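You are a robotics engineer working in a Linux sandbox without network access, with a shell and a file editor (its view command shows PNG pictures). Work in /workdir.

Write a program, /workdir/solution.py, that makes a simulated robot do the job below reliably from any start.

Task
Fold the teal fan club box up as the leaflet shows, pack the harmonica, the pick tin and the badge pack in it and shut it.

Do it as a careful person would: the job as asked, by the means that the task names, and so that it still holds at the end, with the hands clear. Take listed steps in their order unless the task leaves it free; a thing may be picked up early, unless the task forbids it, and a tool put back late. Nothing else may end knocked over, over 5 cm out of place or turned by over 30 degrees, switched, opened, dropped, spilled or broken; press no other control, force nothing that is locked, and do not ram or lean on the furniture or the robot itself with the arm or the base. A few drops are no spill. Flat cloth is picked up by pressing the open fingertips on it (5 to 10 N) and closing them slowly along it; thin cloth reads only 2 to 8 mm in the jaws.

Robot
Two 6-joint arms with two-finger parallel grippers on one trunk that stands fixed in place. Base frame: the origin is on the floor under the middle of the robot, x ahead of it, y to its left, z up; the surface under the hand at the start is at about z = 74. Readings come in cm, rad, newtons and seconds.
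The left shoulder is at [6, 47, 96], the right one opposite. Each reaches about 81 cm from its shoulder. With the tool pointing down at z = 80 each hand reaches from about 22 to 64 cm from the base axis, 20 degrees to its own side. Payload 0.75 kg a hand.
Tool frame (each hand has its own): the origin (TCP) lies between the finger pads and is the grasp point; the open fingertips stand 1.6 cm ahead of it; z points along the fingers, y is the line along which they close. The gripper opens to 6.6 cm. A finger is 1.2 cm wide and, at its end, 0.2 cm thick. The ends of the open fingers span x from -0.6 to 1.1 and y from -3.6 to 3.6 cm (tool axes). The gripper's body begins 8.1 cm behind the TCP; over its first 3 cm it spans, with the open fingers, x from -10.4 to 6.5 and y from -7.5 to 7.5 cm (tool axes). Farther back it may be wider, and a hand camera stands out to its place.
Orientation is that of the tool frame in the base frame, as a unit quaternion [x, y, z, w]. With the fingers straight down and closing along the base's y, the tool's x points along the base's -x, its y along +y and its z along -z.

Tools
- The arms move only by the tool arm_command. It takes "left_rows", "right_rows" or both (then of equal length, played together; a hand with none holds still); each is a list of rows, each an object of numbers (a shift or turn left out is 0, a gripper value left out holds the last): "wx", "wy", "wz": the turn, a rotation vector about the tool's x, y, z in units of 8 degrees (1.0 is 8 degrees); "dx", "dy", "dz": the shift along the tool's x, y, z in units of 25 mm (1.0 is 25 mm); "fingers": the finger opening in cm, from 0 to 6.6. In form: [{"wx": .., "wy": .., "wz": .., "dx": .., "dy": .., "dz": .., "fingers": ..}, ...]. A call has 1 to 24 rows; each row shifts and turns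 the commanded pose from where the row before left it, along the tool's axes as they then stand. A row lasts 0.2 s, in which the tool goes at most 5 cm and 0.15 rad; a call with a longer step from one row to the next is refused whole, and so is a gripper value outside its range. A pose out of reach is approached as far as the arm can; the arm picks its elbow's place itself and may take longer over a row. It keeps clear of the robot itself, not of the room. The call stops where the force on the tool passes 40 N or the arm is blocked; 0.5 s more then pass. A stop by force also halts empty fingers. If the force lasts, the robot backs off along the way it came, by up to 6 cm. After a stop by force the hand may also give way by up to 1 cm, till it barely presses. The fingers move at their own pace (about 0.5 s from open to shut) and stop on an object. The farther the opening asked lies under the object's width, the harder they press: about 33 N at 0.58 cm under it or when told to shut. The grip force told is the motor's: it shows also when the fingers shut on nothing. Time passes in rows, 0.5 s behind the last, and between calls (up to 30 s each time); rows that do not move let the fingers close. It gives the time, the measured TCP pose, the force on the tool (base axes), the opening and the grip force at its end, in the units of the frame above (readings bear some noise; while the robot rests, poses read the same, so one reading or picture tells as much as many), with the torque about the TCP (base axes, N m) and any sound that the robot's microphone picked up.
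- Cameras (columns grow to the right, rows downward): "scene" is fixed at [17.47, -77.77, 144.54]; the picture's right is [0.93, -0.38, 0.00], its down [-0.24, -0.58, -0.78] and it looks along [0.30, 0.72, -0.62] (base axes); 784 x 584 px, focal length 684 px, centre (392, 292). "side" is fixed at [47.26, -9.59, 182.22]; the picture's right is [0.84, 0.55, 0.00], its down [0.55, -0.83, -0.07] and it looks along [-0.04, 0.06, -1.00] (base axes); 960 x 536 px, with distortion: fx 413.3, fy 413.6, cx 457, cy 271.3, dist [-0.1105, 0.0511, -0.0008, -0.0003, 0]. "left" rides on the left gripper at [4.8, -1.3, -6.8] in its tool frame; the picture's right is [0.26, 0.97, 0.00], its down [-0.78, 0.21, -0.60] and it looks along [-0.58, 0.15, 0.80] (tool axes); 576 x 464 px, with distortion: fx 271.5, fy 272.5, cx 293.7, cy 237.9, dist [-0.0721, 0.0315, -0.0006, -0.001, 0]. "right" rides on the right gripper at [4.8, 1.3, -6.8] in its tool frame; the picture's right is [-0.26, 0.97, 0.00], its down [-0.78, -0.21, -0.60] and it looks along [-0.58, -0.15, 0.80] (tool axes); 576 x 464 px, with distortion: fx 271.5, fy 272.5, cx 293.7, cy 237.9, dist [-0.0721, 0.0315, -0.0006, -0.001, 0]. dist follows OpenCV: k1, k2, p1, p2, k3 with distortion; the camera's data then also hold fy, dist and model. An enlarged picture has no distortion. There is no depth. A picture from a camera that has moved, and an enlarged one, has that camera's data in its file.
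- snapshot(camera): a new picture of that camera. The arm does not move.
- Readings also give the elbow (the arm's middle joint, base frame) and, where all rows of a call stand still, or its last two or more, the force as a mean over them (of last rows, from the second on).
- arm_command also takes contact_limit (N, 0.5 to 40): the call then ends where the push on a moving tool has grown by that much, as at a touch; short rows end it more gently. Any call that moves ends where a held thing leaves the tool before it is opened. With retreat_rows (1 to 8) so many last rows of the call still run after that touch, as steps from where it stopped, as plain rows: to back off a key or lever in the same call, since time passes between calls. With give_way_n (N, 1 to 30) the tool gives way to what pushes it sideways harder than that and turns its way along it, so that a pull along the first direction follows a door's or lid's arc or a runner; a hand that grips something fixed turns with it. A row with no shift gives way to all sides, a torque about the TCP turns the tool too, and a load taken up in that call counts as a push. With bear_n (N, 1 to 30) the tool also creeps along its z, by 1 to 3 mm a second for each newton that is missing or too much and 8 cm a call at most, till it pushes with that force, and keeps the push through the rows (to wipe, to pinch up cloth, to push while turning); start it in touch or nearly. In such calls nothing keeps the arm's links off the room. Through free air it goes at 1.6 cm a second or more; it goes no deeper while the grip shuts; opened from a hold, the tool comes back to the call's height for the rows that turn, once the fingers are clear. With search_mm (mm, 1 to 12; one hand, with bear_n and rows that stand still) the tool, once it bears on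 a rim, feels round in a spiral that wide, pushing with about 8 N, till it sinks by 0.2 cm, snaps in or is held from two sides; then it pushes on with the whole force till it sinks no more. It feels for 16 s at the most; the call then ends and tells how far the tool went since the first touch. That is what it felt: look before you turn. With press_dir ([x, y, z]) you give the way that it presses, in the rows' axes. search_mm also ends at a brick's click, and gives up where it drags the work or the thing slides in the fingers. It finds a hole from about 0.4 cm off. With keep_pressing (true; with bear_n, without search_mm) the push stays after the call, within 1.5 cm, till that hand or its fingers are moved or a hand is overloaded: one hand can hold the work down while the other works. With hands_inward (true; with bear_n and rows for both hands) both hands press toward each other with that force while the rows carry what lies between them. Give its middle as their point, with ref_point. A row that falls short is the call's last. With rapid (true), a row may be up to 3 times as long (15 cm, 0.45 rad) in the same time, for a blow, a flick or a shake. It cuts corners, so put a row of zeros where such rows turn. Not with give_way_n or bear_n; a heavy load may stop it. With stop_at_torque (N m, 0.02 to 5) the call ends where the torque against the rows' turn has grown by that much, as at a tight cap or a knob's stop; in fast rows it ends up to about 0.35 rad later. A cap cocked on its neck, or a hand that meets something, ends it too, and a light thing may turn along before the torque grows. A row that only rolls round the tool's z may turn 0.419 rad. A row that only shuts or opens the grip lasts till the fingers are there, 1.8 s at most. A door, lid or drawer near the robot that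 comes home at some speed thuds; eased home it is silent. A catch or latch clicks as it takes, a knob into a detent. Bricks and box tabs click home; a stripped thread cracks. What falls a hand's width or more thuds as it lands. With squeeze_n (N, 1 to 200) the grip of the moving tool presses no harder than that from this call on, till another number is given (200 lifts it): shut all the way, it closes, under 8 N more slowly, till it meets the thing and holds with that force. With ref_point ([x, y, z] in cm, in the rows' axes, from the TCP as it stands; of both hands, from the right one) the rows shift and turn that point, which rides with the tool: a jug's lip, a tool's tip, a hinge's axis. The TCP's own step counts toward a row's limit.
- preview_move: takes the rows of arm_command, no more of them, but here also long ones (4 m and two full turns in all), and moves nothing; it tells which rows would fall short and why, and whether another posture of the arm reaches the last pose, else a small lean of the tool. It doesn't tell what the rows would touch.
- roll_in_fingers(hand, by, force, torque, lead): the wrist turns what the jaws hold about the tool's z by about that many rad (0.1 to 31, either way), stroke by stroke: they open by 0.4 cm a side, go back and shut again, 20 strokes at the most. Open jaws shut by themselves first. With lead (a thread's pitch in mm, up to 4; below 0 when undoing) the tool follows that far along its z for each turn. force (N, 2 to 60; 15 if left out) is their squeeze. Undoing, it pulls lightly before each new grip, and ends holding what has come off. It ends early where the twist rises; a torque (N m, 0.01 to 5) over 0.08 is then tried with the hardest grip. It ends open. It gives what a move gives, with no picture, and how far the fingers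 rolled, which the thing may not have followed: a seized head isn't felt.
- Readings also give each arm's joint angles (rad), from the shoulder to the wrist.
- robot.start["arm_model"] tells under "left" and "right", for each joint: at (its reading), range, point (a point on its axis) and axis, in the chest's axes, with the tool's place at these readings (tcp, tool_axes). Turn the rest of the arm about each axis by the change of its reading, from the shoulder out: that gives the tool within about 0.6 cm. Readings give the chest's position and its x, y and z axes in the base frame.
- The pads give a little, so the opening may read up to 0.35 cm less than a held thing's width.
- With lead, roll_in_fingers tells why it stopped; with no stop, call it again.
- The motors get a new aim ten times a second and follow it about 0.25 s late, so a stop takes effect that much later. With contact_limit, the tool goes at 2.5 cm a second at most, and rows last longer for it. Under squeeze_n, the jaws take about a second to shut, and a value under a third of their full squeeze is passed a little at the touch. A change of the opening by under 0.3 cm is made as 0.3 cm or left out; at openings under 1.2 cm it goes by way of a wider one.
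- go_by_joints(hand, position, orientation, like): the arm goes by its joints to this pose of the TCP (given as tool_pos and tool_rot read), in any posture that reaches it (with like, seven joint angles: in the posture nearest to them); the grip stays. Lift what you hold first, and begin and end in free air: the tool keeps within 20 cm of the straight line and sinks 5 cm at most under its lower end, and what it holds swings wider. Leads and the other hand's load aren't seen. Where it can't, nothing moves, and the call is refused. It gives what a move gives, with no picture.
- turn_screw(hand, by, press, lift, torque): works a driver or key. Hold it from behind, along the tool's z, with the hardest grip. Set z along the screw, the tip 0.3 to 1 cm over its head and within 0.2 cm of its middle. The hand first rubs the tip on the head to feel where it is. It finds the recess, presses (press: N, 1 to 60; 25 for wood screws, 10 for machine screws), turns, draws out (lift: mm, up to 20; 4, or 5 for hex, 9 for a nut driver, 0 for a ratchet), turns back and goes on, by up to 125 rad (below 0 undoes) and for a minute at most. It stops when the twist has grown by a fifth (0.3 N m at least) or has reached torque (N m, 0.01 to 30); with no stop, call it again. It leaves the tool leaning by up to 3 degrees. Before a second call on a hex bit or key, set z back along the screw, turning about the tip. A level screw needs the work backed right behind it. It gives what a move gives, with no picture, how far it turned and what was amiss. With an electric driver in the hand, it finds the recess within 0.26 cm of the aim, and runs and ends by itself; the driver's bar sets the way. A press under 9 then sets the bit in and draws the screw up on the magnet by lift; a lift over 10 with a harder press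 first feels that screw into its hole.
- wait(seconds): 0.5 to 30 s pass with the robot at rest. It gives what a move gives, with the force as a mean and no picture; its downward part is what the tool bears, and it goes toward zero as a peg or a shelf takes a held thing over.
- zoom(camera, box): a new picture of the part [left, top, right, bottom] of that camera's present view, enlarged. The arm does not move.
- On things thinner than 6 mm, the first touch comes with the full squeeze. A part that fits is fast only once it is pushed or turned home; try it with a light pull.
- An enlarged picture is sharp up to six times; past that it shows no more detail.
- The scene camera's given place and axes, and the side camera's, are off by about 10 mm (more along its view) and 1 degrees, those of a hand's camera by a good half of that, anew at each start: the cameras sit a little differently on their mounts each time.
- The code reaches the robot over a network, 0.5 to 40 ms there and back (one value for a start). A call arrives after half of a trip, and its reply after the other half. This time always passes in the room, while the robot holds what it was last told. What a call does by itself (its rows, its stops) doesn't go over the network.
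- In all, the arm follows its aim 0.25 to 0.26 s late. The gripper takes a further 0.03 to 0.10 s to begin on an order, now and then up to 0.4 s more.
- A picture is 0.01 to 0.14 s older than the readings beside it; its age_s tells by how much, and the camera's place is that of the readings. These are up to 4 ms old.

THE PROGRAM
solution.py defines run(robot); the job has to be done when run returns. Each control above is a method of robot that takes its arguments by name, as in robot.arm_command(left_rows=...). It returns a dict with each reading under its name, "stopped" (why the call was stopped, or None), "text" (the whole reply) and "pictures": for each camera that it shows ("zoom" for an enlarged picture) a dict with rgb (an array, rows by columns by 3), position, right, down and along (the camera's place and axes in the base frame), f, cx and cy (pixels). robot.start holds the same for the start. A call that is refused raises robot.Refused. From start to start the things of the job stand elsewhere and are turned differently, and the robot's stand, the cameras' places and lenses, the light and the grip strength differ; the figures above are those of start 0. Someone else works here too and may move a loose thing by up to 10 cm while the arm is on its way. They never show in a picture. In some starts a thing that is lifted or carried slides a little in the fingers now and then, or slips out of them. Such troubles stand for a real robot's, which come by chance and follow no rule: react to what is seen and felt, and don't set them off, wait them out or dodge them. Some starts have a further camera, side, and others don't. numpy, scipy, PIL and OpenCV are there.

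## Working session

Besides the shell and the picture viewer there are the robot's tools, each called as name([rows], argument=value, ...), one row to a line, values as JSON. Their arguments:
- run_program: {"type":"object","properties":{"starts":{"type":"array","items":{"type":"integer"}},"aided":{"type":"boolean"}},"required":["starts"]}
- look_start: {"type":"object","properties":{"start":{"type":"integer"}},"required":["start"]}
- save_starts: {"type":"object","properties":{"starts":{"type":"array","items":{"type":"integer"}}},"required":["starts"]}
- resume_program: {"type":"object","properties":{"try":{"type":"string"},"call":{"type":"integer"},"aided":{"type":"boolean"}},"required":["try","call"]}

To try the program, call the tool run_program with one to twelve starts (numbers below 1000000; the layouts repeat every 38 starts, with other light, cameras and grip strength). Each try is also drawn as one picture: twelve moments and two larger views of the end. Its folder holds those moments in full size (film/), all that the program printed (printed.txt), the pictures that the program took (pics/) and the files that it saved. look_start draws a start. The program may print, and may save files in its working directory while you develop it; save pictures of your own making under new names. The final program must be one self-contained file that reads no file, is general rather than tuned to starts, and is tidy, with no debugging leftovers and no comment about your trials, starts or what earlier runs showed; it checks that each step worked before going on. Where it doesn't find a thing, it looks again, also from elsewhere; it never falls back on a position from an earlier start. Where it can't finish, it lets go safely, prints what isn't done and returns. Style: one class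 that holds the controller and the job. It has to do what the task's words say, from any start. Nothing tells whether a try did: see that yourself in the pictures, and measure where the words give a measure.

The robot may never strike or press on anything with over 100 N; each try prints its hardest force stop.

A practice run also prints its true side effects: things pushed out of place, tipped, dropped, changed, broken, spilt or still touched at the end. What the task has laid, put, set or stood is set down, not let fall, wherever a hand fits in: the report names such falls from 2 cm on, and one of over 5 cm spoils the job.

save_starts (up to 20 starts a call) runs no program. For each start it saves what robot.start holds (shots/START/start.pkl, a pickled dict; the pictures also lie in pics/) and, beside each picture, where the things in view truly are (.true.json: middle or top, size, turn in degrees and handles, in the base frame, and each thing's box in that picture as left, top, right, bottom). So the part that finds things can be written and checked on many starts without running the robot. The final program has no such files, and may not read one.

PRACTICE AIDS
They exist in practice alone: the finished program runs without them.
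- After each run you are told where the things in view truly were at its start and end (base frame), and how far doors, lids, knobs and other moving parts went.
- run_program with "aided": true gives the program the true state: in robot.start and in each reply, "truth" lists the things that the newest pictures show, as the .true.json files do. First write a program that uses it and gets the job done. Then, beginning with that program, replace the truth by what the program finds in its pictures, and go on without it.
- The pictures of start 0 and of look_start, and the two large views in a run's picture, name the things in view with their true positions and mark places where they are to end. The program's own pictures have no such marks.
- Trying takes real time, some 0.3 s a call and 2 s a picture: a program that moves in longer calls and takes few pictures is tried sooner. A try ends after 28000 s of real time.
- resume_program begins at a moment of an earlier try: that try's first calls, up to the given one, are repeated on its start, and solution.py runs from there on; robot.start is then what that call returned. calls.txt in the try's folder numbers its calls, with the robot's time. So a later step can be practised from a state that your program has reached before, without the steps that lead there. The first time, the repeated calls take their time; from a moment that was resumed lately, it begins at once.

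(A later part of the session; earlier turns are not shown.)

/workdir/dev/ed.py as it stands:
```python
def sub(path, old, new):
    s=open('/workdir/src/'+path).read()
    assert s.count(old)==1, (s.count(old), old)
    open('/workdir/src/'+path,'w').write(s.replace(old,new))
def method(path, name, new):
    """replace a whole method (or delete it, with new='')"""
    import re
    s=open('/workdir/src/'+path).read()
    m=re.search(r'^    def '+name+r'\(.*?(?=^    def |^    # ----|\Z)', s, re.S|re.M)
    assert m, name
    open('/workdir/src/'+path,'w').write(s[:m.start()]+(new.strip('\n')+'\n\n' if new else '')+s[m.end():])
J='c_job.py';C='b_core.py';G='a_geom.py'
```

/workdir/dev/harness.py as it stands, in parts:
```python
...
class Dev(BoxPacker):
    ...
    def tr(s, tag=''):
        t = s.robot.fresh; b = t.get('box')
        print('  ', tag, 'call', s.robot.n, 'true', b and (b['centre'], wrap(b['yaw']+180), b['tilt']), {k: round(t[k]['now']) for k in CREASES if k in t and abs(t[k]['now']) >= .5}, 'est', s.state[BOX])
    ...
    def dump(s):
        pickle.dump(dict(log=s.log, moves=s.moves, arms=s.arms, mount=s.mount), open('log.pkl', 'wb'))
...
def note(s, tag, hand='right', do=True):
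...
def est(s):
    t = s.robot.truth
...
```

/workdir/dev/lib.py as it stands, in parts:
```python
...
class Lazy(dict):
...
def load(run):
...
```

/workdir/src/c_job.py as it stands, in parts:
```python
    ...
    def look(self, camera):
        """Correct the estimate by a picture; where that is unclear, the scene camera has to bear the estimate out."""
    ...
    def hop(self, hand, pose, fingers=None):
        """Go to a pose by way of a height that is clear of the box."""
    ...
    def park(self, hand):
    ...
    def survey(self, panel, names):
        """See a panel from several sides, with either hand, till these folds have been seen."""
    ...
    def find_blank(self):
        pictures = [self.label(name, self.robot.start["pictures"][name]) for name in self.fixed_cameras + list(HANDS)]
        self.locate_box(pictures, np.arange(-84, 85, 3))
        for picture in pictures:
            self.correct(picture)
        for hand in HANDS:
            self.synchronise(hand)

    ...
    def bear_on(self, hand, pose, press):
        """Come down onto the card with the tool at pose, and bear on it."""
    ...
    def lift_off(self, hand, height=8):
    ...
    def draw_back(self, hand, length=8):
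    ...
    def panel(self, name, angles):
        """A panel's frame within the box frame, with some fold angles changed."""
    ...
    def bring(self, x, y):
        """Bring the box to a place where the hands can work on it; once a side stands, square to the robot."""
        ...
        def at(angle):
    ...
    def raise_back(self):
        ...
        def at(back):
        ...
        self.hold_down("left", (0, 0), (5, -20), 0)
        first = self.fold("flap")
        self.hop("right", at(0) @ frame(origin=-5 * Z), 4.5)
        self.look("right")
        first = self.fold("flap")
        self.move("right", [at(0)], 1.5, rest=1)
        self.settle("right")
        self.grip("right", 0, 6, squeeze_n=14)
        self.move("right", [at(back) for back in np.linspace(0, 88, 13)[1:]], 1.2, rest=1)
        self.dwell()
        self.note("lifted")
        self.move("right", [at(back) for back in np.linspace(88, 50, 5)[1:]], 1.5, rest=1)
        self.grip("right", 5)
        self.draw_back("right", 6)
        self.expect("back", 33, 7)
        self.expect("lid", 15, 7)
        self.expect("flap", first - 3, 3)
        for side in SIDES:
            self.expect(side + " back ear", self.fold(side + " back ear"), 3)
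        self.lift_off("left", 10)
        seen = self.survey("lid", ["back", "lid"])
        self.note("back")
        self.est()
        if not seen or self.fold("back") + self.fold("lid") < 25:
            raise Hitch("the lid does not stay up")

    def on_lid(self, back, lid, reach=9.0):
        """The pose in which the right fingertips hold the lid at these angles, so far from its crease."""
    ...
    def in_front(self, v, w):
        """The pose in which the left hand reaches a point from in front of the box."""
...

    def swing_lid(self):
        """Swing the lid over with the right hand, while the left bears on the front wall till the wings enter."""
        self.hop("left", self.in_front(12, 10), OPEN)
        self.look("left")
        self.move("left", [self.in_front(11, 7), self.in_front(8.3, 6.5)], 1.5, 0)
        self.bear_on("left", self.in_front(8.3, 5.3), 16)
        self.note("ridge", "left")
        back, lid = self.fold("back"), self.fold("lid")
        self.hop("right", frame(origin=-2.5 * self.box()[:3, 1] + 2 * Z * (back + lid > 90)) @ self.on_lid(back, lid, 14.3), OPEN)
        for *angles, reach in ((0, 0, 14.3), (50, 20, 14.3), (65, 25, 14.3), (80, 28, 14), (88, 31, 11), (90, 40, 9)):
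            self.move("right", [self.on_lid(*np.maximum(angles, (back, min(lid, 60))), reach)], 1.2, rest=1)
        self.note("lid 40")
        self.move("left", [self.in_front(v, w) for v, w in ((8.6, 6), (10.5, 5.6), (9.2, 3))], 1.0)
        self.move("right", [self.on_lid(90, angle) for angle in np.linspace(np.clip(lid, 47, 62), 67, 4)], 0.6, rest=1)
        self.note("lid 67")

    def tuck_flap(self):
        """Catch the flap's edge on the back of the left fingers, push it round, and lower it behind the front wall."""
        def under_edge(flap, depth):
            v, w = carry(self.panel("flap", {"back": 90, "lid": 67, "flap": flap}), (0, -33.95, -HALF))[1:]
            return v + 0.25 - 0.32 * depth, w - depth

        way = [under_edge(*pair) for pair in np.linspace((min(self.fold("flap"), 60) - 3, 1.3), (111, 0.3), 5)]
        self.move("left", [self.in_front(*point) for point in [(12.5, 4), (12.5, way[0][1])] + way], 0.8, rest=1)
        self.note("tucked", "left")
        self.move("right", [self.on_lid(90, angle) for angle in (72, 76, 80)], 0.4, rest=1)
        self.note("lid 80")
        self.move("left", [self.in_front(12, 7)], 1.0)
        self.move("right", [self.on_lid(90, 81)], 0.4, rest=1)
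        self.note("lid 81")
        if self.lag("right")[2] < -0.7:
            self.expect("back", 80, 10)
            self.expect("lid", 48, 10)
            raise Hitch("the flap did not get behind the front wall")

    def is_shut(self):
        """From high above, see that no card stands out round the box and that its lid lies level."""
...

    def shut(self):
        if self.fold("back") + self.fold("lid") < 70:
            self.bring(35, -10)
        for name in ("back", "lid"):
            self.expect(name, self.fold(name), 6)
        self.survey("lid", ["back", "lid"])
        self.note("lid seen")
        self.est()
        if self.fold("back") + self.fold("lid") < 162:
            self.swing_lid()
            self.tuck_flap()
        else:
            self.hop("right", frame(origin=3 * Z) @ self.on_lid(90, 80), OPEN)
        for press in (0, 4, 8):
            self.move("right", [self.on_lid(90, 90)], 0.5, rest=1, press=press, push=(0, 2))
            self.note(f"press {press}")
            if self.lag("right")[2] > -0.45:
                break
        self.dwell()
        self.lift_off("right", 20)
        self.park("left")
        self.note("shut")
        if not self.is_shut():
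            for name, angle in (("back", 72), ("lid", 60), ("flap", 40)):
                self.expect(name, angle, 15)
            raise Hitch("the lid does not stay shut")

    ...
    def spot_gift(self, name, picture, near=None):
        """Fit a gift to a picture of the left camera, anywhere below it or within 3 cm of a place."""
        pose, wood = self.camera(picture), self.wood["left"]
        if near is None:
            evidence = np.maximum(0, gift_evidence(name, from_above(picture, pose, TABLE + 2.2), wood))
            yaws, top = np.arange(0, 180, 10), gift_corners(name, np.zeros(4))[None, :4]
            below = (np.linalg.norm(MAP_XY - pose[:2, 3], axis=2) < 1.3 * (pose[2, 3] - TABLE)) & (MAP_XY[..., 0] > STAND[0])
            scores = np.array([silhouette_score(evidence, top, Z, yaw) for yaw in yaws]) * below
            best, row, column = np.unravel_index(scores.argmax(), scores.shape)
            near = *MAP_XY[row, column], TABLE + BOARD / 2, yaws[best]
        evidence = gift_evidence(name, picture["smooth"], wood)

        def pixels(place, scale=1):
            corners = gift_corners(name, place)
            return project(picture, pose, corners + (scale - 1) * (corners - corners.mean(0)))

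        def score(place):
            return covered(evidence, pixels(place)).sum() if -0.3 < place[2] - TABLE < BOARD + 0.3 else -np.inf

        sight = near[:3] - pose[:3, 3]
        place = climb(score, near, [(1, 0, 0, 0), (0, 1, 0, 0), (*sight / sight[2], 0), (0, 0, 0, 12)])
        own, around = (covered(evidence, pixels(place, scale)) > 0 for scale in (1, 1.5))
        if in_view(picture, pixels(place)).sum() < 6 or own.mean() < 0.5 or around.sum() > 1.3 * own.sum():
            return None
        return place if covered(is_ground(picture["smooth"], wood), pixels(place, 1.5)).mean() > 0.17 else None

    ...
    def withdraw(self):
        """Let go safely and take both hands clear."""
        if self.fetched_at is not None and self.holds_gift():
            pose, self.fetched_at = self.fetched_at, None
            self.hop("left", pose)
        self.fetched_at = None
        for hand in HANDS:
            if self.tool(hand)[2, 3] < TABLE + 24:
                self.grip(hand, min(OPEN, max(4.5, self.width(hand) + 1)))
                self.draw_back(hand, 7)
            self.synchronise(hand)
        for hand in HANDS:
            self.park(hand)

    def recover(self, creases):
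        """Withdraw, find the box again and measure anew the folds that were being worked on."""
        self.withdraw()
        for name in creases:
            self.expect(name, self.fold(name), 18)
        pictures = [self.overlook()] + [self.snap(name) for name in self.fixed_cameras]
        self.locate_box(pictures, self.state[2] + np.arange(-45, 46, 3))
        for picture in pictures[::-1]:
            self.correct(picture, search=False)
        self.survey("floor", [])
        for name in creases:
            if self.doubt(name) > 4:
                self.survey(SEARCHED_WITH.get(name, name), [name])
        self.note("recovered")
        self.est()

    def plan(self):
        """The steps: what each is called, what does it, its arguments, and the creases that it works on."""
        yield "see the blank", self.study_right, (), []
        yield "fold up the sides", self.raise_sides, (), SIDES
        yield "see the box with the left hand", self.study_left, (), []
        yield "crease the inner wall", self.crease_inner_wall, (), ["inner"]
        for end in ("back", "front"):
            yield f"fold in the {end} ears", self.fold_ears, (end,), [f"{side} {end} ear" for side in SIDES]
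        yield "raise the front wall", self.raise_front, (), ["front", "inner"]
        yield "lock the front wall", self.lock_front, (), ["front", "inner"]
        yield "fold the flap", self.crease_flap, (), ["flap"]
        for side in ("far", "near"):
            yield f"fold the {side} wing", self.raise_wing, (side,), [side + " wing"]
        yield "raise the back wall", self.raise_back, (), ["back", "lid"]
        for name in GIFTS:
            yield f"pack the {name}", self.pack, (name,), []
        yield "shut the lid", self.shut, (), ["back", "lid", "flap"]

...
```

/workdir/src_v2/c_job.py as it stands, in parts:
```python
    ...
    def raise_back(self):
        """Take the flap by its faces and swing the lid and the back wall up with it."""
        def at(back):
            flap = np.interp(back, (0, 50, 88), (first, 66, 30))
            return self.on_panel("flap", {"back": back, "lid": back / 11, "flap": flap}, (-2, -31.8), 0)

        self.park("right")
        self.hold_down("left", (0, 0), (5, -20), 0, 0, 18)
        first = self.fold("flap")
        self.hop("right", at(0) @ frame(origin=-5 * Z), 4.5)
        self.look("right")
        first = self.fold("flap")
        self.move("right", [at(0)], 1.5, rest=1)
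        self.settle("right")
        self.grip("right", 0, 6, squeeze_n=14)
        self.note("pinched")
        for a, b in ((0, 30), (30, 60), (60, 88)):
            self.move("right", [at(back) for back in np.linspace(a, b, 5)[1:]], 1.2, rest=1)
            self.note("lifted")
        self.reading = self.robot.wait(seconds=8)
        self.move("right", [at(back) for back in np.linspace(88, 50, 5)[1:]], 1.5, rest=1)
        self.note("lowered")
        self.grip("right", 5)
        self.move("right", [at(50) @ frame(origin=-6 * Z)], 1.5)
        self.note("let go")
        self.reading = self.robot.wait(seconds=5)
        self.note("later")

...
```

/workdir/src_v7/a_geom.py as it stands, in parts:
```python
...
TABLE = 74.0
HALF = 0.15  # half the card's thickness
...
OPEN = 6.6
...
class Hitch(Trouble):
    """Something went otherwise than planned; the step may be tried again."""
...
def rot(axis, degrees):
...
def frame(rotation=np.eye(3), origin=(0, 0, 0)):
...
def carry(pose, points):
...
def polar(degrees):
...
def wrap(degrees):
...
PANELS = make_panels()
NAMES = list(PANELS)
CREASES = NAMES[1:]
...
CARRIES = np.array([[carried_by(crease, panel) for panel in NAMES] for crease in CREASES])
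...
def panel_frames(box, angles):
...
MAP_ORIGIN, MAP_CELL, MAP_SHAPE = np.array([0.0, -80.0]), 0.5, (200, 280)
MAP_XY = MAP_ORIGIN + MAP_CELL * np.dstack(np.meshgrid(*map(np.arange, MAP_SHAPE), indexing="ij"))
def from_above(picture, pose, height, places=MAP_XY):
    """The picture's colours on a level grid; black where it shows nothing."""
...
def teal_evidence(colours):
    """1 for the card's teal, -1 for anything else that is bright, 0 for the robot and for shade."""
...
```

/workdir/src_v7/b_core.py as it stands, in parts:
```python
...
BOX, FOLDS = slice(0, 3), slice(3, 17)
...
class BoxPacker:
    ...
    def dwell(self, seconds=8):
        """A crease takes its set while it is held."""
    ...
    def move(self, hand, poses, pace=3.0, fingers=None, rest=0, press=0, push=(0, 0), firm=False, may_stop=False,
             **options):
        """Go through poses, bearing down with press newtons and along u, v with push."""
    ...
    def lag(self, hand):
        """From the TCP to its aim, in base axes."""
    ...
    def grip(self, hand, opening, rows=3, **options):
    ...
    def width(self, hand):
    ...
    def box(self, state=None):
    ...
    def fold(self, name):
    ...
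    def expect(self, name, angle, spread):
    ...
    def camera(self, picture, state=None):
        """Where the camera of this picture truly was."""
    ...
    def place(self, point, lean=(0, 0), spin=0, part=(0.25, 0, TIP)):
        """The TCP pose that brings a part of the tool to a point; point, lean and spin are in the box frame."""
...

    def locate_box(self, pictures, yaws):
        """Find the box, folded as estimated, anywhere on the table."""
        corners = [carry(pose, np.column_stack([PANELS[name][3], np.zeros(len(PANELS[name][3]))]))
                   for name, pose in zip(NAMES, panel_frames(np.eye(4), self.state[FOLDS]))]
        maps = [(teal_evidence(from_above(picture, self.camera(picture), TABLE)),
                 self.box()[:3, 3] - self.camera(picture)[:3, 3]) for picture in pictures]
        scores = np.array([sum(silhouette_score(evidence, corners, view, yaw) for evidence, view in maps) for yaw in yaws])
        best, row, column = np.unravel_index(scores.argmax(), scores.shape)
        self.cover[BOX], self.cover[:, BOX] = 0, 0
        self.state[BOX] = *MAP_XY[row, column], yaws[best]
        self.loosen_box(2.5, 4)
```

```bash
cd /workdir; cat > /tmp/top.py <<'E'
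import sys;sys.path.insert(0,'/workdir/dev')
from lib import *
for s in sys.argv[1:]:
    J,d=load(s);out=[];last=None
    for p in d['log']:
        t=p['truth'].get('top')
        if t and t['now']>60:
            out.append(f"{p['call']}{p['camera'][0]}:{t['now']:.0f}")
    print(s,' '.join(out[:16]))
E
python3 /tmp/top.py 071_start84 071_start78 071_start76 071_start77; grep -h "checkpoint s\(8\|9\|10\|11\|12\) " runs/071_start{84,78}/printed.txt
```

```text
071_start84 476s:94 487s:95 489r:95 500r:93 534r:93 536r:93 549r:93 583r:93 607r:93 641r:93 667r:93 691r:93 693r:93 703r:93 707l:93 715r:93
071_start78 464s:94 475s:95 477r:95 489r:93 523r:93 525r:93 535r:93 569r:93 593r:93 627r:93 651r:93 653r:93 664r:93 668l:93 675r:93 689r:80
071_start76 493s:94 504s:95 506r:95 519r:93 554r:93 556r:93 570r:93 606r:93 630r:93 670r:93 672r:93 701r:93 725r:93 727r:93 737r:93 741l:93
071_start77 462s:94 473s:95 475r:95 486r:93 520r:93 522r:93 538r:93 576r:93 600r:93 634r:93 660r:93 662r:93 676r:93 680l:93 687r:93 703r:91
== checkpoint s8 call 487 t 869.3
== checkpoint s9 call 534 t 953.7
== checkpoint s10 call 607 t 1079.7
== checkpoint s11 call 691 t 1218.3
== checkpoint s12 call 729 t 1291.1
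== checkpoint s8 call 475 t 873.7
== checkpoint s9 call 523 t 962.8
== checkpoint s10 call 593 t 1083.3
== checkpoint s11 call 651 t 1183.3
== checkpoint s12 call 689 t 1256.1
```

```bash
cd /workdir; cp -r src src_v8; cat > /tmp/ed1.py <<'E'
exec(open('/workdir/dev/ed.py').read())
sub(J,'''                self.grip(hand, min(OPEN, max(4.5, self.width(hand) + 1)))
                self.draw_back(hand, 7)''','''                if self.width(hand) > 0.1:  # empty fingers stay shut, or they could wedge themselves in a corner
                    self.grip(hand, min(OPEN, max(4.5, self.width(hand) + 1)))
                self.draw_back(hand, 7)''')
sub(C,'''    def locate_box(self, pictures, yaws):
        """Find the box, folded as estimated, anywhere on the table."""''','''    def locate_box(self, pictures, radius, yaws):
        """Find the box, folded as estimated, within radius of its estimated place."""''')
sub(C,'''        best, row, column = np.unravel_index(scores.argmax(), scores.shape)
        self.cover[BOX]''','''        scores[:, np.linalg.norm(MAP_XY - self.state[:2], axis=2) > radius] = -np.inf
        best, row, column = np.unravel_index(scores.argmax(), scores.shape)
        self.cover[BOX]''')
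sub(J,'self.locate_box(pictures, np.arange(-84, 85, 3))','self.locate_box(pictures, 40, np.arange(-84, 85, 3))')
sub(J,'self.locate_box(pictures, self.state[2] + np.arange(-45, 46, 3))','self.locate_box(pictures, 18, self.state[2] + np.arange(-45, 46, 3))')
sub(J,'''        self.move("right", [at(back) for back in np.linspace(0, 88, 13)[1:]], 1.2, rest=1)
        self.dwell()''','''        self.note("took")
        self.move("right", [at(back) for back in np.linspace(0, 88, 13)[1:]], 1.2, rest=1)
        self.note("up")
        self.dwell()''')
sub(J,'''        self.grip("right", 5)
        self.draw_back("right", 6)
''','''        self.note("lowered")
        self.grip("right", 5)
        self.draw_back("right", 6)
        self.note("let go")
''')
sub(J,'''        self.lift_off("left", 10)
        seen = self.survey''','''        self.lift_off("left", 10)
        self.note("left off")
        seen = self.survey''')
method(J,'swing_lid','''
    def lid_way(self):
        """The poses in which the right hand pushes the back wall upright and the lid over."""
        back, lid = self.fold("back"), self.fold("lid")
        if lid > 30:  # pushed at its end, a lid that is bent already would fold on and set its wings on the ears
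            way = [self.place((0, v, w), (0, 35), -90) for v, w in ((-22, 4), (-13, 4), (-9.3, 4), (-9.3, 5.4))]
            return way + [self.on_lid(90, 52, reach) for reach in (2, 9)]
        start = frame(origin=-2.5 * self.box()[:3, 1]) @ self.on_lid(back, lid, 14.3)
        return [start] + [self.on_lid(*np.maximum(angles, (back, lid)), reach) for *angles, reach in (
            (0, 0, 14.3), (50, 20, 14.3), (65, 25, 14.3), (80, 28, 14), (88, 31, 11), (90, 40, 9), (90, 47, 9))]

    def swing_lid(self):
        """Swing the lid over with the right hand, while the left bears on the front wall till the wings enter."""
        self.hop("left", self.in_front(12, 10), OPEN)
        self.look("left")
        self.move("left", [self.in_front(11, 7), self.in_front(8.3, 6.5)], 1.5, 0)
        self.bear_on("left", self.in_front(8.3, 5.3), 16)
        self.note("ridge", "left")
        start, *way = self.lid_way()
        self.hop("right", start, OPEN)
        self.expect_sprung()
        for pose in way:
            self.move("right", [pose], 1.2, rest=1)
            self.note("swing", "right", len(way) < 6)
        self.note("lid 40")
        self.move("left", [self.in_front(v, w) for v, w in ((8.6, 6), (10.5, 5.6), (9.2, 3))], 1.0)
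        self.move("right", [self.on_lid(90, angle) for angle in (54, 60, 67)], 0.6, rest=1)
        self.note("lid 67")
''')
E
python3 /tmp/ed1.py; cat dev/mock.py | head -70
```

```text
# kinematic dry run of solution.py: mock.py START [true box x y yaw]
import sys,pickle,os,io,contextlib,json
import numpy as np
G={};exec(open('/workdir/solution.py').read(),G);globals().update({k:v for k,v in G.items() if not k.startswith('__')})
os.makedirs('/tmp/mock',exist_ok=True);os.chdir('/tmp/mock')
from scipy.spatial import cKDTree
def cub(x,y,z):
    g=[np.linspace(a,b,int(abs(b-a)/1.)+2) for a,b in(x,y,z)];p=np.stack(np.meshgrid(*g),-1).reshape(-1,3)
    return p[np.any([(p[:,k]==g[k][0])|(p[:,k]==g[k][-1]) for k in range(3)],0)]
BODY=np.vstack([cub((-3,3),(-7.5,7.5),(-8.1,-11)),cub((-10.4,-3),(-2.5,2.5),(-8.1,-13)),cub((3.5,6.5),(-2.6,2.6),(-5.8,-8.3)),cub((-3,3),(-3,3),(-11,-22))])
def hull(w):
    f=[(0.3+a*(.5+.37*t),sg*(w/2+b*(.2+.44*t)),TIP-t) for t in np.arange(0,8,1.) for a in(-1,0,1) for b in(0,1) for sg in(-1,1)]
    return np.vstack([BODY,f])
CARD=[]
for k,n in enumerate(NAMES):
    g=np.stack(np.meshgrid(np.arange(-14,14,.5),np.arange(-35,20,.5)),-1).reshape(-1,2);g=np.vstack([g[within(PANELS[n][3],g)],EDGE_PLACE[EDGE_PANEL==k,:2]]);CARD.append(np.c_[g,0*g[:,0]])
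JOB=[];W={}
_i=G['Dev'].__init__
def init(s,*a): JOB.append(s);_i(s,*a)
G['Dev'].__init__=init
_par=G['Dev'].pinch_and_roll;import glob
G['Dev'].squeeze=lambda s,h:5
G['Dev'].width=lambda s,h:max(.3,s.reading[h+'_grip_width'])
def _note(s,t,h='right',d=1):
    m.tag=t
    if t.startswith('press'): s.clicks=2
G['Dev'].note=_note
G['Dev'].load=lambda s,h:21
G['Dev'].est=lambda s:0
G['Dev'].holds_gift=lambda s:True
G['Dev'].is_shut=lambda s,f=G['Dev'].is_shut:(f(s),True)[1]
G['Dev'].slid_by=lambda s,n,p:0
TR={o['name']:o for f in glob.glob(f'/workdir/shots/{sys.argv[1]}/pics/*.true.json') for o in json.load(open(f))['things']}
G['Dev'].spot_gift=lambda s,n,p,near=None:np.array([*TR[n]['centre'][:2],74.9,TR[n]['yaw']] if near is None else near,float)
G['Dev'].pinch_and_roll=lambda s,o,sp,span,a,most,lim:(_par(s,o,sp,span,a,most,lim),min(lim,a+most+25))[1]
def _track(s,p,*a,**k):
    for n in CREASES:
        if s.doubt(n)>4: s.expect(n,getattr(s,'mockrest',{}).get(n,s.fold(n)+27*('ear' in n)+5*(n in SIGN)+11*('wing' in n)),1)
    return 100
G['Dev'].correct=_track
class Mock:
    Refused=RuntimeError
    def __init__(s,d):
        d['truth']=[dict(name=n,now=60) for n in CREASES]
        s.start=d;s.J=BoxPacker(s);s.q={h:s.J.read_joints(h) for h in HANDS};s.c={h:s.J.read_pose(h) for h in HANDS};s.w={h:6.6 for h in HANDS};s.t=0;s.n=0
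        if SAVED:
            v=min(pickle.loads(zlib.decompress(base64.b64decode(SAVED))),key=lambda d:d['reading']['time']);s.c=dict(v['command']);s.q=dict(v['aim']);s.w={h:v['reading'][h+'_grip_width'] for h in HANDS};s.n=v['n0']
    def reply(s):
        s.n+=1;r=dict(s.start,time=s.t,text='',stopped=None);r.pop('truth',0)
        for h in HANDS:
            q=s.q[h]-s.J.softness(h,s.q[h]).mean(0);T=s.J.forward(h,q)[0]
            r.update({h+'_tool_pos':T[:3,3],h+'_tool_rot':Rotation.from_matrix(T[:3,:3]).as_quat(),h+'_joint angles':np.insert(q,2,0),h+'_grip_width':s.w[h]})
        return r
    def arm_command(s,left_rows=None,right_rows=None,**k):
        R=dict(left=left_rows,right=right_rows);n=max(len(r or[]) for r in R.values());assert n<=24;worst=[99,99,99,99,99];C=cKDTree(np.vstack([carry(f,c) for f,c in zip(JOB[0].frames(),CARD)]))
        for i in range(n):
            for h in HANDS:
                if R[h]:
                    r=R[h][i];x=np.r_[[r.get(a,0)*2.5 for a in('dx','dy','dz')],[np.radians(r.get(a,0)*8) for a in('wx','wy','wz')]]
                    assert np.linalg.norm(x[:3])<=5 and np.linalg.norm(x[3:])<=.15
                    s.c[h]=s.c[h]@twist(x);q=s.J.solve(h,s.c[h],s.q[h]);s.w[h]=r.get('fingers',s.w[h])
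                    if q is None:print('MOCK unreachable',s.n+1,h)
                    else:s.q[h]=q
            T={h:s.J.forward(h,s.q[h]-s.J.softness(h,s.q[h]).mean(0)+JOB[0].joint_errors(h))[0] for h in HANDS};P={h:carry(T[h],hull(s.w[h])) for h in HANDS};A=np.vstack(list(P.values()));B=np.vstack([p[:len(BODY)] for p in P.values()])
            worst=np.minimum(worst,[cKDTree(P['left']).query(P['right'],distance_upper_bound=6)[0].min(),np.hypot(np.maximum(A[:,0]-18.5,0),np.maximum(A[:,2]-83,0)).min(),B[:,2].min()-74,C.query(B,distance_upper_bound=6)[0].min(),np.r_[A[A[:,1]>7,2],99].min()-76.9])
        st=getattr(JOB[0],'step',0);W[st]=np.minimum(W.get(st,9),worst)
        if len(sys.argv)>2 and st==int(sys.argv[2]) and (worst<[2.3,1.2,1.2,1.2,1.2]).any():print('MOCK call',s.n+1,'after',getattr(s,'tag',''),worst)
        s.t+=.5+.2*n;return s.reply()
    def go_by_joints(s,hand,position,orientation,like=None):
        s.c[hand]=frame(Rotation.from_quat(orientation).as_matrix(),position);s.q[hand]=s.J.solve(hand,s.c[hand],s.q[hand]);return s.reply()
```

```bash
cd /workdir; cat > /tmp/ed2.py <<'E'
exec(open('/workdir/dev/ed.py').read())
sub(J,'''    def lid_way(self):''','''    def expect_sprung(self):
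        """A lid that has been swung over and is let go stands about upright."""
        for name, angle, spread in (("back", 51, 6), ("lid", 50, 6), ("flap", 48, 10)):
            self.expect(name, angle, spread)

    def lid_way(self):''')
sub(J,'''        def under_edge(flap, depth):
            v, w = carry(self.panel("flap", {"back": 90, "lid": 67, "flap": flap}), (0, -33.95, -HALF))[1:]
            return v + 0.25 - 0.32 * depth, w - depth

        way = [under_edge(*pair) for pair in np.linspace((min(self.fold("flap"), 60) - 3, 1.3), (111, 0.3), 5)]
''','''        def under_edge(flap):
            v, w = carry(self.panel("flap", {"back": 90, "lid": 67, "flap": flap}), (0, -33.95, -HALF))[1:]
            depth = np.interp(flap, (56, 111), (1.3, 0.3))
            return v + 0.25 - 0.32 * depth, w - depth

        way = [under_edge(flap) for flap in np.linspace(28, 111, 7)]
''')
sub(J,'''            self.expect("back", 80, 10)
            self.expect("lid", 48, 10)
''','')
method(J,'shut','''
    def shut(self):
        if self.fold("lid") < 30:
            self.bring(35, -10)
        for name in ("back", "lid"):
            self.expect(name, self.fold(name), 6)
        self.survey("lid", ["back", "lid"])
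        self.note("lid seen")
        self.est()
        self.swing_lid()
        self.tuck_flap()
        for press in (0, 4, 8):
            self.move("right", [self.on_lid(90, 90)], 0.5, rest=1, press=press, push=(0, 2))
            self.note(f"press {press}")
            if self.lag("right")[2] > -0.45:
                break
        self.dwell()
        self.lift_off("right", 20)
        self.park("left")
        self.note("shut")
        if not self.is_shut():
            self.expect_sprung()
            raise Hitch("the lid does not stay shut")
''')
sub(J,'''self.shut, (), ["back", "lid", "flap"]''','''self.shut, (), []''')
E
python3 /tmp/ed2.py; cat dev/lib.py
cat > dev/t_loc.py <<'E'
import sys,glob;sys.path.insert(0,'/workdir/dev')
from lib import *
# all recoveries: a high right picture followed at once by a scene picture
for r in sorted(glob.glob('/workdir/runs/0[67]*_start*')):
    try: J,d=load(r.split('/')[-1])
    except Exception as e: continue
    L=d['log']
    for k,p in enumerate(L[:-1]):
        if p['camera']=='right' and p['reading']['right_tool_pos'][2]>101.5 and L[k+1]['camera']=='scene' and L[k+1]['call']==p['call']+1 and 'box' in L[k+1]['truth'] and 'after' in L[k+1]:
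            b=L[k+1]['truth']['box'];print(r.split('/')[-1],k,p['call'],'true',b['centre'][:2],wrap(b['yaw']+180),'before',p['state'][:3].round(1),'after',p.get('after',p['state'])[:3].round(1))
E
python3 dev/t_loc.py
```

```text
import pickle,json,types,time,sys,glob
exec(''.join(open(f).read() for f in sorted(glob.glob('/workdir/src/*.py'))))
np.set_printoptions(precision=2,suppress=True,linewidth=220)
class Lazy(dict):
    last=[None,None]
    def __missing__(s,k):
        if k!='smooth': raise KeyError(k)
        if Lazy.last[0] is not s['rgb']: Lazy.last[:]=s['rgb'],cv2.GaussianBlur(s['rgb'].astype('f4'),(0,0),.8)
        return Lazy.last[1]
def load(run):
    if '_' not in run: run=sorted(glob.glob(f'/workdir/runs/{run}_*'))[0].split('/')[-1]
    d=pickle.load(open(f'/workdir/runs/{run}/log.pkl','rb'));J=BoxPacker.__new__(BoxPacker);J.arms=d['arms'];J.mount=d['mount']
    d['log']=[Lazy(p) for p in d['log']]
    return J,d
def draw(J,pic,state,col=(0,0,255),im=None):
    if im is None: im=(255*(pic['rgb'][...,::-1]/255.)**.7).astype('u1').copy()
    F=J.frames(state);i,l,px,n=visible_edges(pic,J.camera(pic,state),F)
    for p in px:cv2.circle(im,tuple((p*16).round().astype(int)),14,col,-1,cv2.LINE_AA,4)
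    return im
071_start76 177 1073 true [36.2, -5.4] 17.0 before [ 39.9 -15.8  17.6] after [ 39.9 -15.8  17.6]
071_start79 174 992 true [36.5, -9.8] -1.0 before [ 37.  -24.   -1.4] after [ 37.  -24.   -1.4]
071_start79 183 1013 true [36.5, -9.8] -1.0 before [ 36.  -23.3   0.2] after [ 36.  -23.3   0.2]
```

```bash
cd /workdir; cat > dev/t_loc.py <<'E'
import sys,glob;sys.path.insert(0,'/workdir/dev')
from lib import *
# all recoveries: a high right picture followed at once by a scene picture
cases=[]
for r in sorted(glob.glob('/workdir/runs/0[67]*_start*')):
    try: J,d=load(r.split('/')[-1])
    except Exception as e: continue
    L=d['log']
    for k,p in enumerate(L[:-1]):
        if p['camera']=='right' and abs(p['reading']['right_tool_pos'][2]-103)<2 and L[k+1]['camera']=='scene' and L[k+1]['call']==p['call']+1 and 'box' in L[k+1]['truth']:
            pics=[p,L[k+1]]+[q for q in L[k+2:k+3] if q['camera']=='side']
            t={};[t.update(q['truth']) for q in L[:k+2]]
            b=t['box'];print(r.split('/')[-1],k,p['call'],len(pics),'true',b['centre'][:2],wrap(b['yaw']+180),b['tilt'],'before',p['state'][:3].round(1),{c:(round(t[c]['now']),round(p['state'][3+CREASES.index(c)])) for c in CREASES if c in t and abs(t[c]['now']-p['state'][3+CREASES.index(c)])>12})
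            cases.append((r.split('/')[-1],[dict(q) for q in pics],t,J.arms,J.mount))
pickle.dump(cases,open('/tmp/loc.pkl','wb'))
E
python3 dev/t_loc.py
```

```text
071_start76 92 799 3 true [35.6, -10.3] 0.0 0 before [35.7 -9.6  0.5] {}
071_start76 142 959 3 true [35.6, -9.7] 0.0 0 before [35.7 -9.2  1. ] {'back': (52, 72)}
071_start76 150 994 3 true [36.6, -7.7] 4.0 0 before [35.6 -9.2  1. ] {}
071_start76 158 1027 3 true [37.6, -5.8] 9.0 0 before [36.7 -7.2  5.1] {'flap': (43, 4), 'far back ear': (102, 86)}
071_start76 169 1057 3 true [37.6, -5.8] 9.0 0 before [37.9 -5.2 10.3] {'back': (39, 72), 'lid': (39, 60)}
071_start77 82 741 3 true [34.7, -10.5] -1.0 0 before [ 35.  -10.5  -0.2] {}
071_start77 95 784 3 true [34.7, -10.5] -1.0 0 before [ 35.2 -10.4  -0.4] {}
071_start78 87 727 3 true [34.3, -10.6] -2.0 0 before [ 35.1 -10.4  -1.5] {'top': (80, 93)}
071_start78 129 857 3 true [34.4, -10.5] -2.0 0 before [ 35.1 -10.5  -1.5] {'top': (80, 93), 'back': (51, 80)}
071_start78 133 866 3 true [34.4, -10.5] -2.0 0 before [ 91.3 -57.6  -6. ] {'top': (80, 93), 'back': (51, 80)}
071_start78 137 875 3 true [34.4, -10.5] -2.0 0 before [ 91.5 -57.1  -7.6] {'top': (80, 93), 'back': (51, 80)}
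071_start78 141 884 3 true [34.4, -10.5] -2.0 0 before [ 92.  -55.1 -12.3] {'top': (80, 93), 'back': (51, 80)}
071_start79 104 782 3 true [35.2, -10.8] -1.0 0 before [ 35.5 -10.1  -1.3] {}
071_start79 145 910 3 true [35.3, -10.4] -2.0 0 before [36.2 -9.8 -1.4] {'back': (52, 72)}
071_start79 153 942 3 true [36.5, -9.7] -1.0 0 before [ 36.1 -10.   -1.5] {}
071_start79 165 974 3 true [36.5, -9.8] -1.0 0 before [37.6 -9.2 -0.9] {'back': (39, 72), 'lid': (38, 60)}
071_start79 174 992 2 true [36.5, -9.8] -1.0 0 before [ 37.  -24.   -1.4] {'back': (38, 83), 'flap': (52, 14)}
071_start79 176 999 3 true [36.5, -9.8] -1.0 0 before [ 37.  -24.   -1.4] {'back': (38, 83), 'flap': (52, 14)}
071_start79 183 1013 2 true [36.5, -9.8] -1.0 0 before [ 36.  -23.3   0.2] {'back': (38, 54), 'lid': (38, 58), 'flap': (52, 15)}
071_start80 99 793 3 true [35.0, -10.1] 0.0 0 before [ 34.7 -10.1   0. ] {}
071_start81 103 823 3 true [35.4, -10.6] -1.0 0 before [ 35.3 -10.6  -0.7] {}
071_start83 12 72 3 true [38.2, -13.4] -45.0 0 before [ 42.3 -20.8 -46.8] {}
071_start83 121 820 3 true [34.6, -10.4] -1.0 0 before [ 35.2 -10.1  -0.1] {}
071_start83 146 903 3 true [34.8, -10.1] -1.0 0 before [35.5 -9.6 -0.1] {'back': (51, 72)}
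071_start83 158 947 3 true [35.4, -8.6] 2.0 0 before [35.5 -9.9 -0.1] {'back': (52, 32), 'lid': (53, 73), 'flap': (47, 63), 'far back ear': (99, 85)}
071_start83 166 980 3 true [36.6, -7.9] 3.0 0 before [36.1 -8.2  2.7] {}
071_start83 173 993 2 true [36.6, -7.9] 3.0 0 before [ 37.8 -10.4   3.1] {}
071_start83 182 1031 3 true [38.7, -6.9] 7.0 0 before [37.5 -7.5  3.1] {}
071_start84 112 852 3 true [35.0, -9.8] 1.0 0 before [35.  -9.7  0.8] {}
071_start87 62 499 3 true [36.3, -15.7] 95.0 23 before [ 35.1 -11.    1.9] {}
071_start87 66 508 3 true [46.2, -34.3] 95.0 23 before [ 91.  -46.   -1.1] {}
071_start87 72 527 3 true [46.3, -34.4] 94.0 23 before [ 80.5 -46.5  25.9] {}
071_start88 12 75 3 true [36.4, -17.4] -16.0 0 before [ 38.8 -18.6 -23.7] {'far': (28, 41)}
071_start88 94 755 3 true [35.9, -10.2] -1.0 0 before [ 35.2 -10.3  -0.8] {}
071_start90 119 829 3 true [35.2, -10.0] -1.0 0 before [ 35.4 -10.1   0. ] {'back': (49, 80)}
```

```bash
cd /workdir; cat > dev/t_loc2.py <<'E'
import sys,glob;sys.path.insert(0,'/workdir/dev')
from lib import *
cases=pickle.load(open('/tmp/loc.pkl','rb'))
def masks(corners,view,yaw):
    half=90;mask=np.zeros((2*half+1,)*2,'u1')
    for panel in corners:
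        turned=panel@rot(Z,yaw).T
        cells=(turned-turned[:,2:]*view/view[2])[:,:2]/MAP_CELL+half
        cv2.fillPoly(mask,[np.round(cells[:,::-1]).astype('i4')],1)
    return mask
def locate(J,pics,yaws,mode,pen):
    corners=[carry(pose,np.column_stack([PANELS[n][3],np.zeros(len(PANELS[n][3]))])) for n,pose in zip(NAMES,panel_frames(np.eye(4),J.state[FOLDS]))]
    sure=~CARRIES[CREASES.index('back')] if mode else np.ones(len(NAMES),bool)
    maps=[(teal_evidence(from_above(p,J.camera(p),TABLE)),J.box()[:3,3]-J.camera(p)[:3,3]) for p in pics]
    S=[]
    for yaw in yaws:
        s=0
        for ev,view in maps:
            m=masks([c for c,k in zip(corners,sure) if k],view,yaw);al=masks(corners,view,yaw)
            t=m-1.0*(cv2.dilate(m,np.ones((13,13),'u1'))>al)
            s=s+cv2.filter2D(ev,-1,t/m.sum(),borderType=cv2.BORDER_CONSTANT)
        S.append(s)
    D=np.linalg.norm(MAP_XY-J.state[:2],axis=2);S=np.array(S)-pen*D;S[:,D>18]=-9
    b,r,c=np.unravel_index(S.argmax(),S.shape);return np.array([*MAP_XY[r,c],yaws[b]])
rng=np.random.default_rng(0);R={}
for run,pics,t,arms,mount in cases:
    if '87' in run or t['back']['now']<20: continue
    J=BoxPacker.__new__(BoxPacker);J.arms,J.mount=arms,mount;pics=[Lazy(p) for p in pics]
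    b=t['box'];tr=np.array([*b['centre'][:2],wrap(b['yaw']+180)])
    for prior in ((51,50,48),(90,90,90),(33,10,59)):
      for shift in (0,10):
        J.state=pics[0]['state'].copy()
        for n,a in zip(('back','lid','flap'),prior): J.state[3+CREASES.index(n)]=a
        J.state[BOX]=tr+(*(shift*polar(rng.uniform(0,360))),0)
        right=abs(t['back']['now']+t['lid']['now']-prior[0]-prior[1])<20
        for n in (2,3):
          if n==3 and len(pics)<3: continue
          for mode,pen in((0,0),(1,0),(1,.02)):
            e=locate(J,pics[:n],tr[2]+np.arange(-18,19,6),mode,pen)-tr
            R.setdefault((right,n,shift,mode,pen),[]).append((np.hypot(*e[:2]),abs(e[2])))
for k in sorted(R):
    a=np.array(R[k]);print(k,len(a),'med',np.median(a,0).round(1),'max',a.max(0).round(1),'>4cm',(a[:,0]>4).sum())
E
time python3 dev/t_loc2.py
```

```text
(False, 2, 0, 0, 0) 65 med [2.2 6. ] max [16.1 18. ] >4cm 23
(False, 2, 0, 1, 0) 65 med [2. 6.] max [16.5 18. ] >4cm 18
(False, 2, 0, 1, 0.02) 65 med [1.8 0. ] max [13.3 18. ] >4cm 10
(False, 2, 10, 0, 0) 65 med [2.4 6. ] max [15.6 18. ] >4cm 25
(False, 2, 10, 1, 0) 65 med [2.1 0. ] max [15.6 18. ] >4cm 17
(False, 2, 10, 1, 0.02) 65 med [1.9 0. ] max [15.6 18. ] >4cm 14
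(False, 3, 0, 0, 0) 57 med [2. 6.] max [12.8 18. ] >4cm 21
(False, 3, 0, 1, 0) 57 med [1.7 6. ] max [12.8 18. ] >4cm 16
(False, 3, 0, 1, 0.02) 57 med [1.5 6. ] max [12.8 18. ] >4cm 9
(False, 3, 10, 0, 0) 57 med [2.3 6. ] max [10.2 18. ] >4cm 20
(False, 3, 10, 1, 0) 57 med [1.6 0. ] max [10.2 12. ] >4cm 15
(False, 3, 10, 1, 0.02) 57 med [1.4 0. ] max [10.2 12. ] >4cm 12
(True, 2, 0, 0, 0) 25 med [1.9 0. ] max [10.2 18. ] >4cm 8
(True, 2, 0, 1, 0) 25 med [1.7 0. ] max [13.4 18. ] >4cm 3
(True, 2, 0, 1, 0.02) 25 med [1.5 0. ] max [12.8 18. ] >4cm 2
(True, 2, 10, 0, 0) 25 med [1.7 0. ] max [ 9.2 18. ] >4cm 4
(True, 2, 10, 1, 0) 25 med [1.6 0. ] max [12.8 18. ] >4cm 3
(True, 2, 10, 1, 0.02) 25 med [1.6 0. ] max [12.3 18. ] >4cm 3
(True, 3, 0, 0, 0) 24 med [1.1 0. ] max [ 9.7 12. ] >4cm 1
(True, 3, 0, 1, 0) 24 med [1.2 0. ] max [ 9.7 12. ] >4cm 1
(True, 3, 0, 1, 0.02) 24 med [1.1 0. ] max [ 9.7 12. ] >4cm 1
(True, 3, 10, 0, 0) 24 med [1.2 0. ] max [2.6 6. ] >4cm 0
(True, 3, 10, 1, 0) 24 med [1.2 0. ] max [ 9.6 12. ] >4cm 1
(True, 3, 10, 1, 0.02) 24 med [1.2 0. ] max [ 9.7 12. ] >4cm 1
real	1m17.362s
user	1m16.513s
sys	0m0.:00s
```

```bash
cd /workdir; python3 dev/show.py 071_76 959t 960t 071_79 910t 911t 071_77 741t 742t
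```

```text
(no output)
```

View /tmp/a.png

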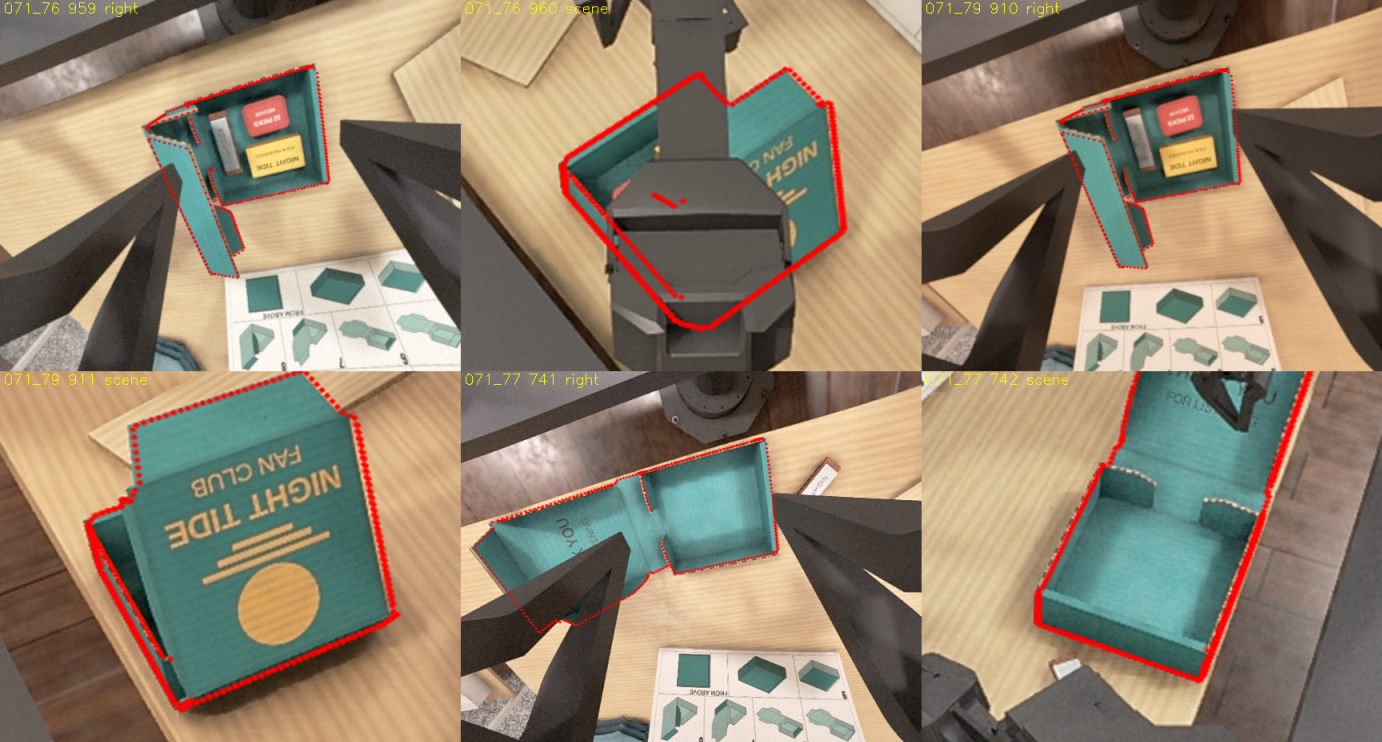

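```bash
cd /workdir; python3 - <<'E'
s=open('dev/t_loc2.py').read()
s=s.replace("cells=(turned-turned[:,2:]*view/view[2])[:,:2]/MAP_CELL+half","cells=(turned-turned[:,2:]*(turned+view)/np.minimum(turned[:,2:]+view[2],-5))[:,:2]/MAP_CELL+half")
s=s.replace("maps=[(teal_evidence(from_above(p,J.camera(p),TABLE)),","maps=[(cv2.morphologyEx(teal_evidence(from_above(p,J.camera(p),TABLE)),cv2.MORPH_CLOSE,np.ones((KK,KK),'u1')),")
s=s.replace("rng=np","KK=int(sys.argv[1]);rng=np").replace("for mode,pen in((0,0),(1,0),(1,.02))","for mode,pen in((0,0),(0,.02),(1,.02))")
s=s.replace("            R.setdefault","            if right and np.hypot(*e[:2])>4 and mode==0 and pen==0: print(run,pics[0]['call'],n,shift,e)\n            R.setdefault")
open('dev/t_loc2.py','w').write(s)
E
(python3 dev/t_loc2.py 1 > /tmp/l1 &  python3 dev/t_loc2.py 15 > /tmp/l2; wait); cat /tmp/l1; echo; cat /tmp/l2
```

```text
071_start79 942 2 10 [1.5 6.7 0. ]
071_start83 980 2 10 [ 0.9  5.4 -6. ]
(False, 2, 0, 0, 0) 65 med [2.3 6. ] max [17.8 18. ] >4cm 25
(False, 2, 0, 0, 0.02) 65 med [1.1 6. ] max [14.7 18. ] >4cm 12
(False, 2, 0, 1, 0.02) 65 med [1. 0.] max [14.2 18. ] >4cm 3
(False, 2, 10, 0, 0) 65 med [2.2 6. ] max [14.9 18. ] >4cm 23
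(False, 2, 10, 0, 0.02) 65 med [2. 6.] max [11.5 18. ] >4cm 18
(False, 2, 10, 1, 0.02) 65 med [1.5 6. ] max [11.1 18. ] >4cm 10
(False, 3, 0, 0, 0) 57 med [1.2 6. ] max [17.8 18. ] >4cm 22
(False, 3, 0, 0, 0.02) 57 med [1. 0.] max [15.2 18. ] >4cm 12
(False, 3, 0, 1, 0.02) 57 med [0.9 0. ] max [10.7 18. ] >4cm 1
(False, 3, 10, 0, 0) 57 med [2.2 6. ] max [16.2 18. ] >4cm 22
(False, 3, 10, 0, 0.02) 57 med [1.8 6. ] max [15.7 18. ] >4cm 17
(False, 3, 10, 1, 0.02) 57 med [1.2 0. ] max [10.1 18. ] >4cm 8
(True, 2, 0, 0, 0) 25 med [1.2 0. ] max [3. 6.] >4cm 0
(True, 2, 0, 0, 0.02) 25 med [1.2 0. ] max [2.9 6. ] >4cm 0
(True, 2, 0, 1, 0.02) 25 med [0.9 0. ] max [11.2 18. ] >4cm 1
(True, 2, 10, 0, 0) 25 med [1.5 6. ] max [ 6.9 18. ] >4cm 2
(True, 2, 10, 0, 0.02) 25 med [1.3 6. ] max [ 6.9 18. ] >4cm 2
(True, 2, 10, 1, 0.02) 25 med [1.1 0. ] max [10.7 18. ] >4cm 1
(True, 3, 0, 0, 0) 24 med [1.2 0. ] max [1.9 6. ] >4cm 0
(True, 3, 0, 0, 0.02) 24 med [0.9 0. ] max [1.6 6. ] >4cm 0
(True, 3, 0, 1, 0.02) 24 med [0.9 0. ] max [1.3 6. ] >4cm 0
(True, 3, 10, 0, 0) 24 med [1.2 0. ] max [ 2.7 12. ] >4cm 0
(True, 3, 10, 0, 0.02) 24 med [1.1 0. ] max [ 2.7 12. ] >4cm 0
(True, 3, 10, 1, 0.02) 24 med [1. 0.] max [ 9.1 18. ] >4cm 1

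071_start78 875 2 10 [ 1.1 -4.5  0. ]
071_start79 942 2 10 [1.5 6.2 0. ]
071_start83 980 2 10 [ 0.4  4.9 -6. ]
(False, 2, 0, 0, 0) 65 med [1.5 0. ] max [17.8 18. ] >4cm 19
(False, 2, 0, 0, 0.02) 65 med [1.3 0. ] max [13.9 18. ] >4cm 9
(False, 2, 0, 1, 0.02) 65 med [0.9 0. ] max [ 5.9 18. ] >4cm 2
(False, 2, 10, 0, 0) 65 med [2. 6.] max [14.2 18. ] >4cm 18
(False, 2, 10, 0, 0.02) 65 med [2. 6.] max [11.5 18. ] >4cm 14
(False, 2, 10, 1, 0.02) 65 med [1.2 0. ] max [ 7. 18.] >4cm 2
(False, 3, 0, 0, 0) 57 med [1.2 0. ] max [17.8 18. ] >4cm 16
(False, 3, 0, 0, 0.02) 57 med [0.9 0. ] max [14.1 18. ] >4cm 11
(False, 3, 0, 1, 0.02) 57 med [0.9 0. ] max [1.9 6. ] >4cm 0
(False, 3, 10, 0, 0) 57 med [1.5 6. ] max [12.9 18. ] >4cm 13
(False, 3, 10, 0, 0.02) 57 med [1.3 6. ] max [12.4 18. ] >4cm 12
(False, 3, 10, 1, 0.02) 57 med [1. 0.] max [ 2.8 18. ] >4cm 0
(True, 2, 0, 0, 0) 25 med [1.2 0. ] max [2.9 6. ] >4cm 0
(True, 2, 0, 0, 0.02) 25 med [1.2 0. ] max [2.4 6. ] >4cm 0
(True, 2, 0, 1, 0.02) 25 med [0.9 0. ] max [ 2.4 12. ] >4cm 0
(True, 2, 10, 0, 0) 25 med [1.6 6. ] max [ 6.4 12. ] >4cm 3
(True, 2, 10, 0, 0.02) 25 med [1.4 6. ] max [ 6.4 18. ] >4cm 2
(True, 2, 10, 1, 0.02) 25 med [1.3 0. ] max [ 3.1 18. ] >4cm 0
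(True, 3, 0, 0, 0) 24 med [1.1 0. ] max [1.6 6. ] >4cm 0
(True, 3, 0, 0, 0.02) 24 med [0.9 0. ] max [1.5 6. ] >4cm 0
(True, 3, 0, 1, 0.02) 24 med [0.8 0. ] max [1.2 6. ] >4cm 0
(True, 3, 10, 0, 0) 24 med [1.3 3. ] max [ 2.2 18. ] >4cm 0
(True, 3, 10, 0, 0.02) 24 med [1.2 6. ] max [ 2.2 18. ] >4cm 0
(True, 3, 10, 1, 0.02) 24 med [1. 0.] max [1.8 6. ] >4cm 0
```

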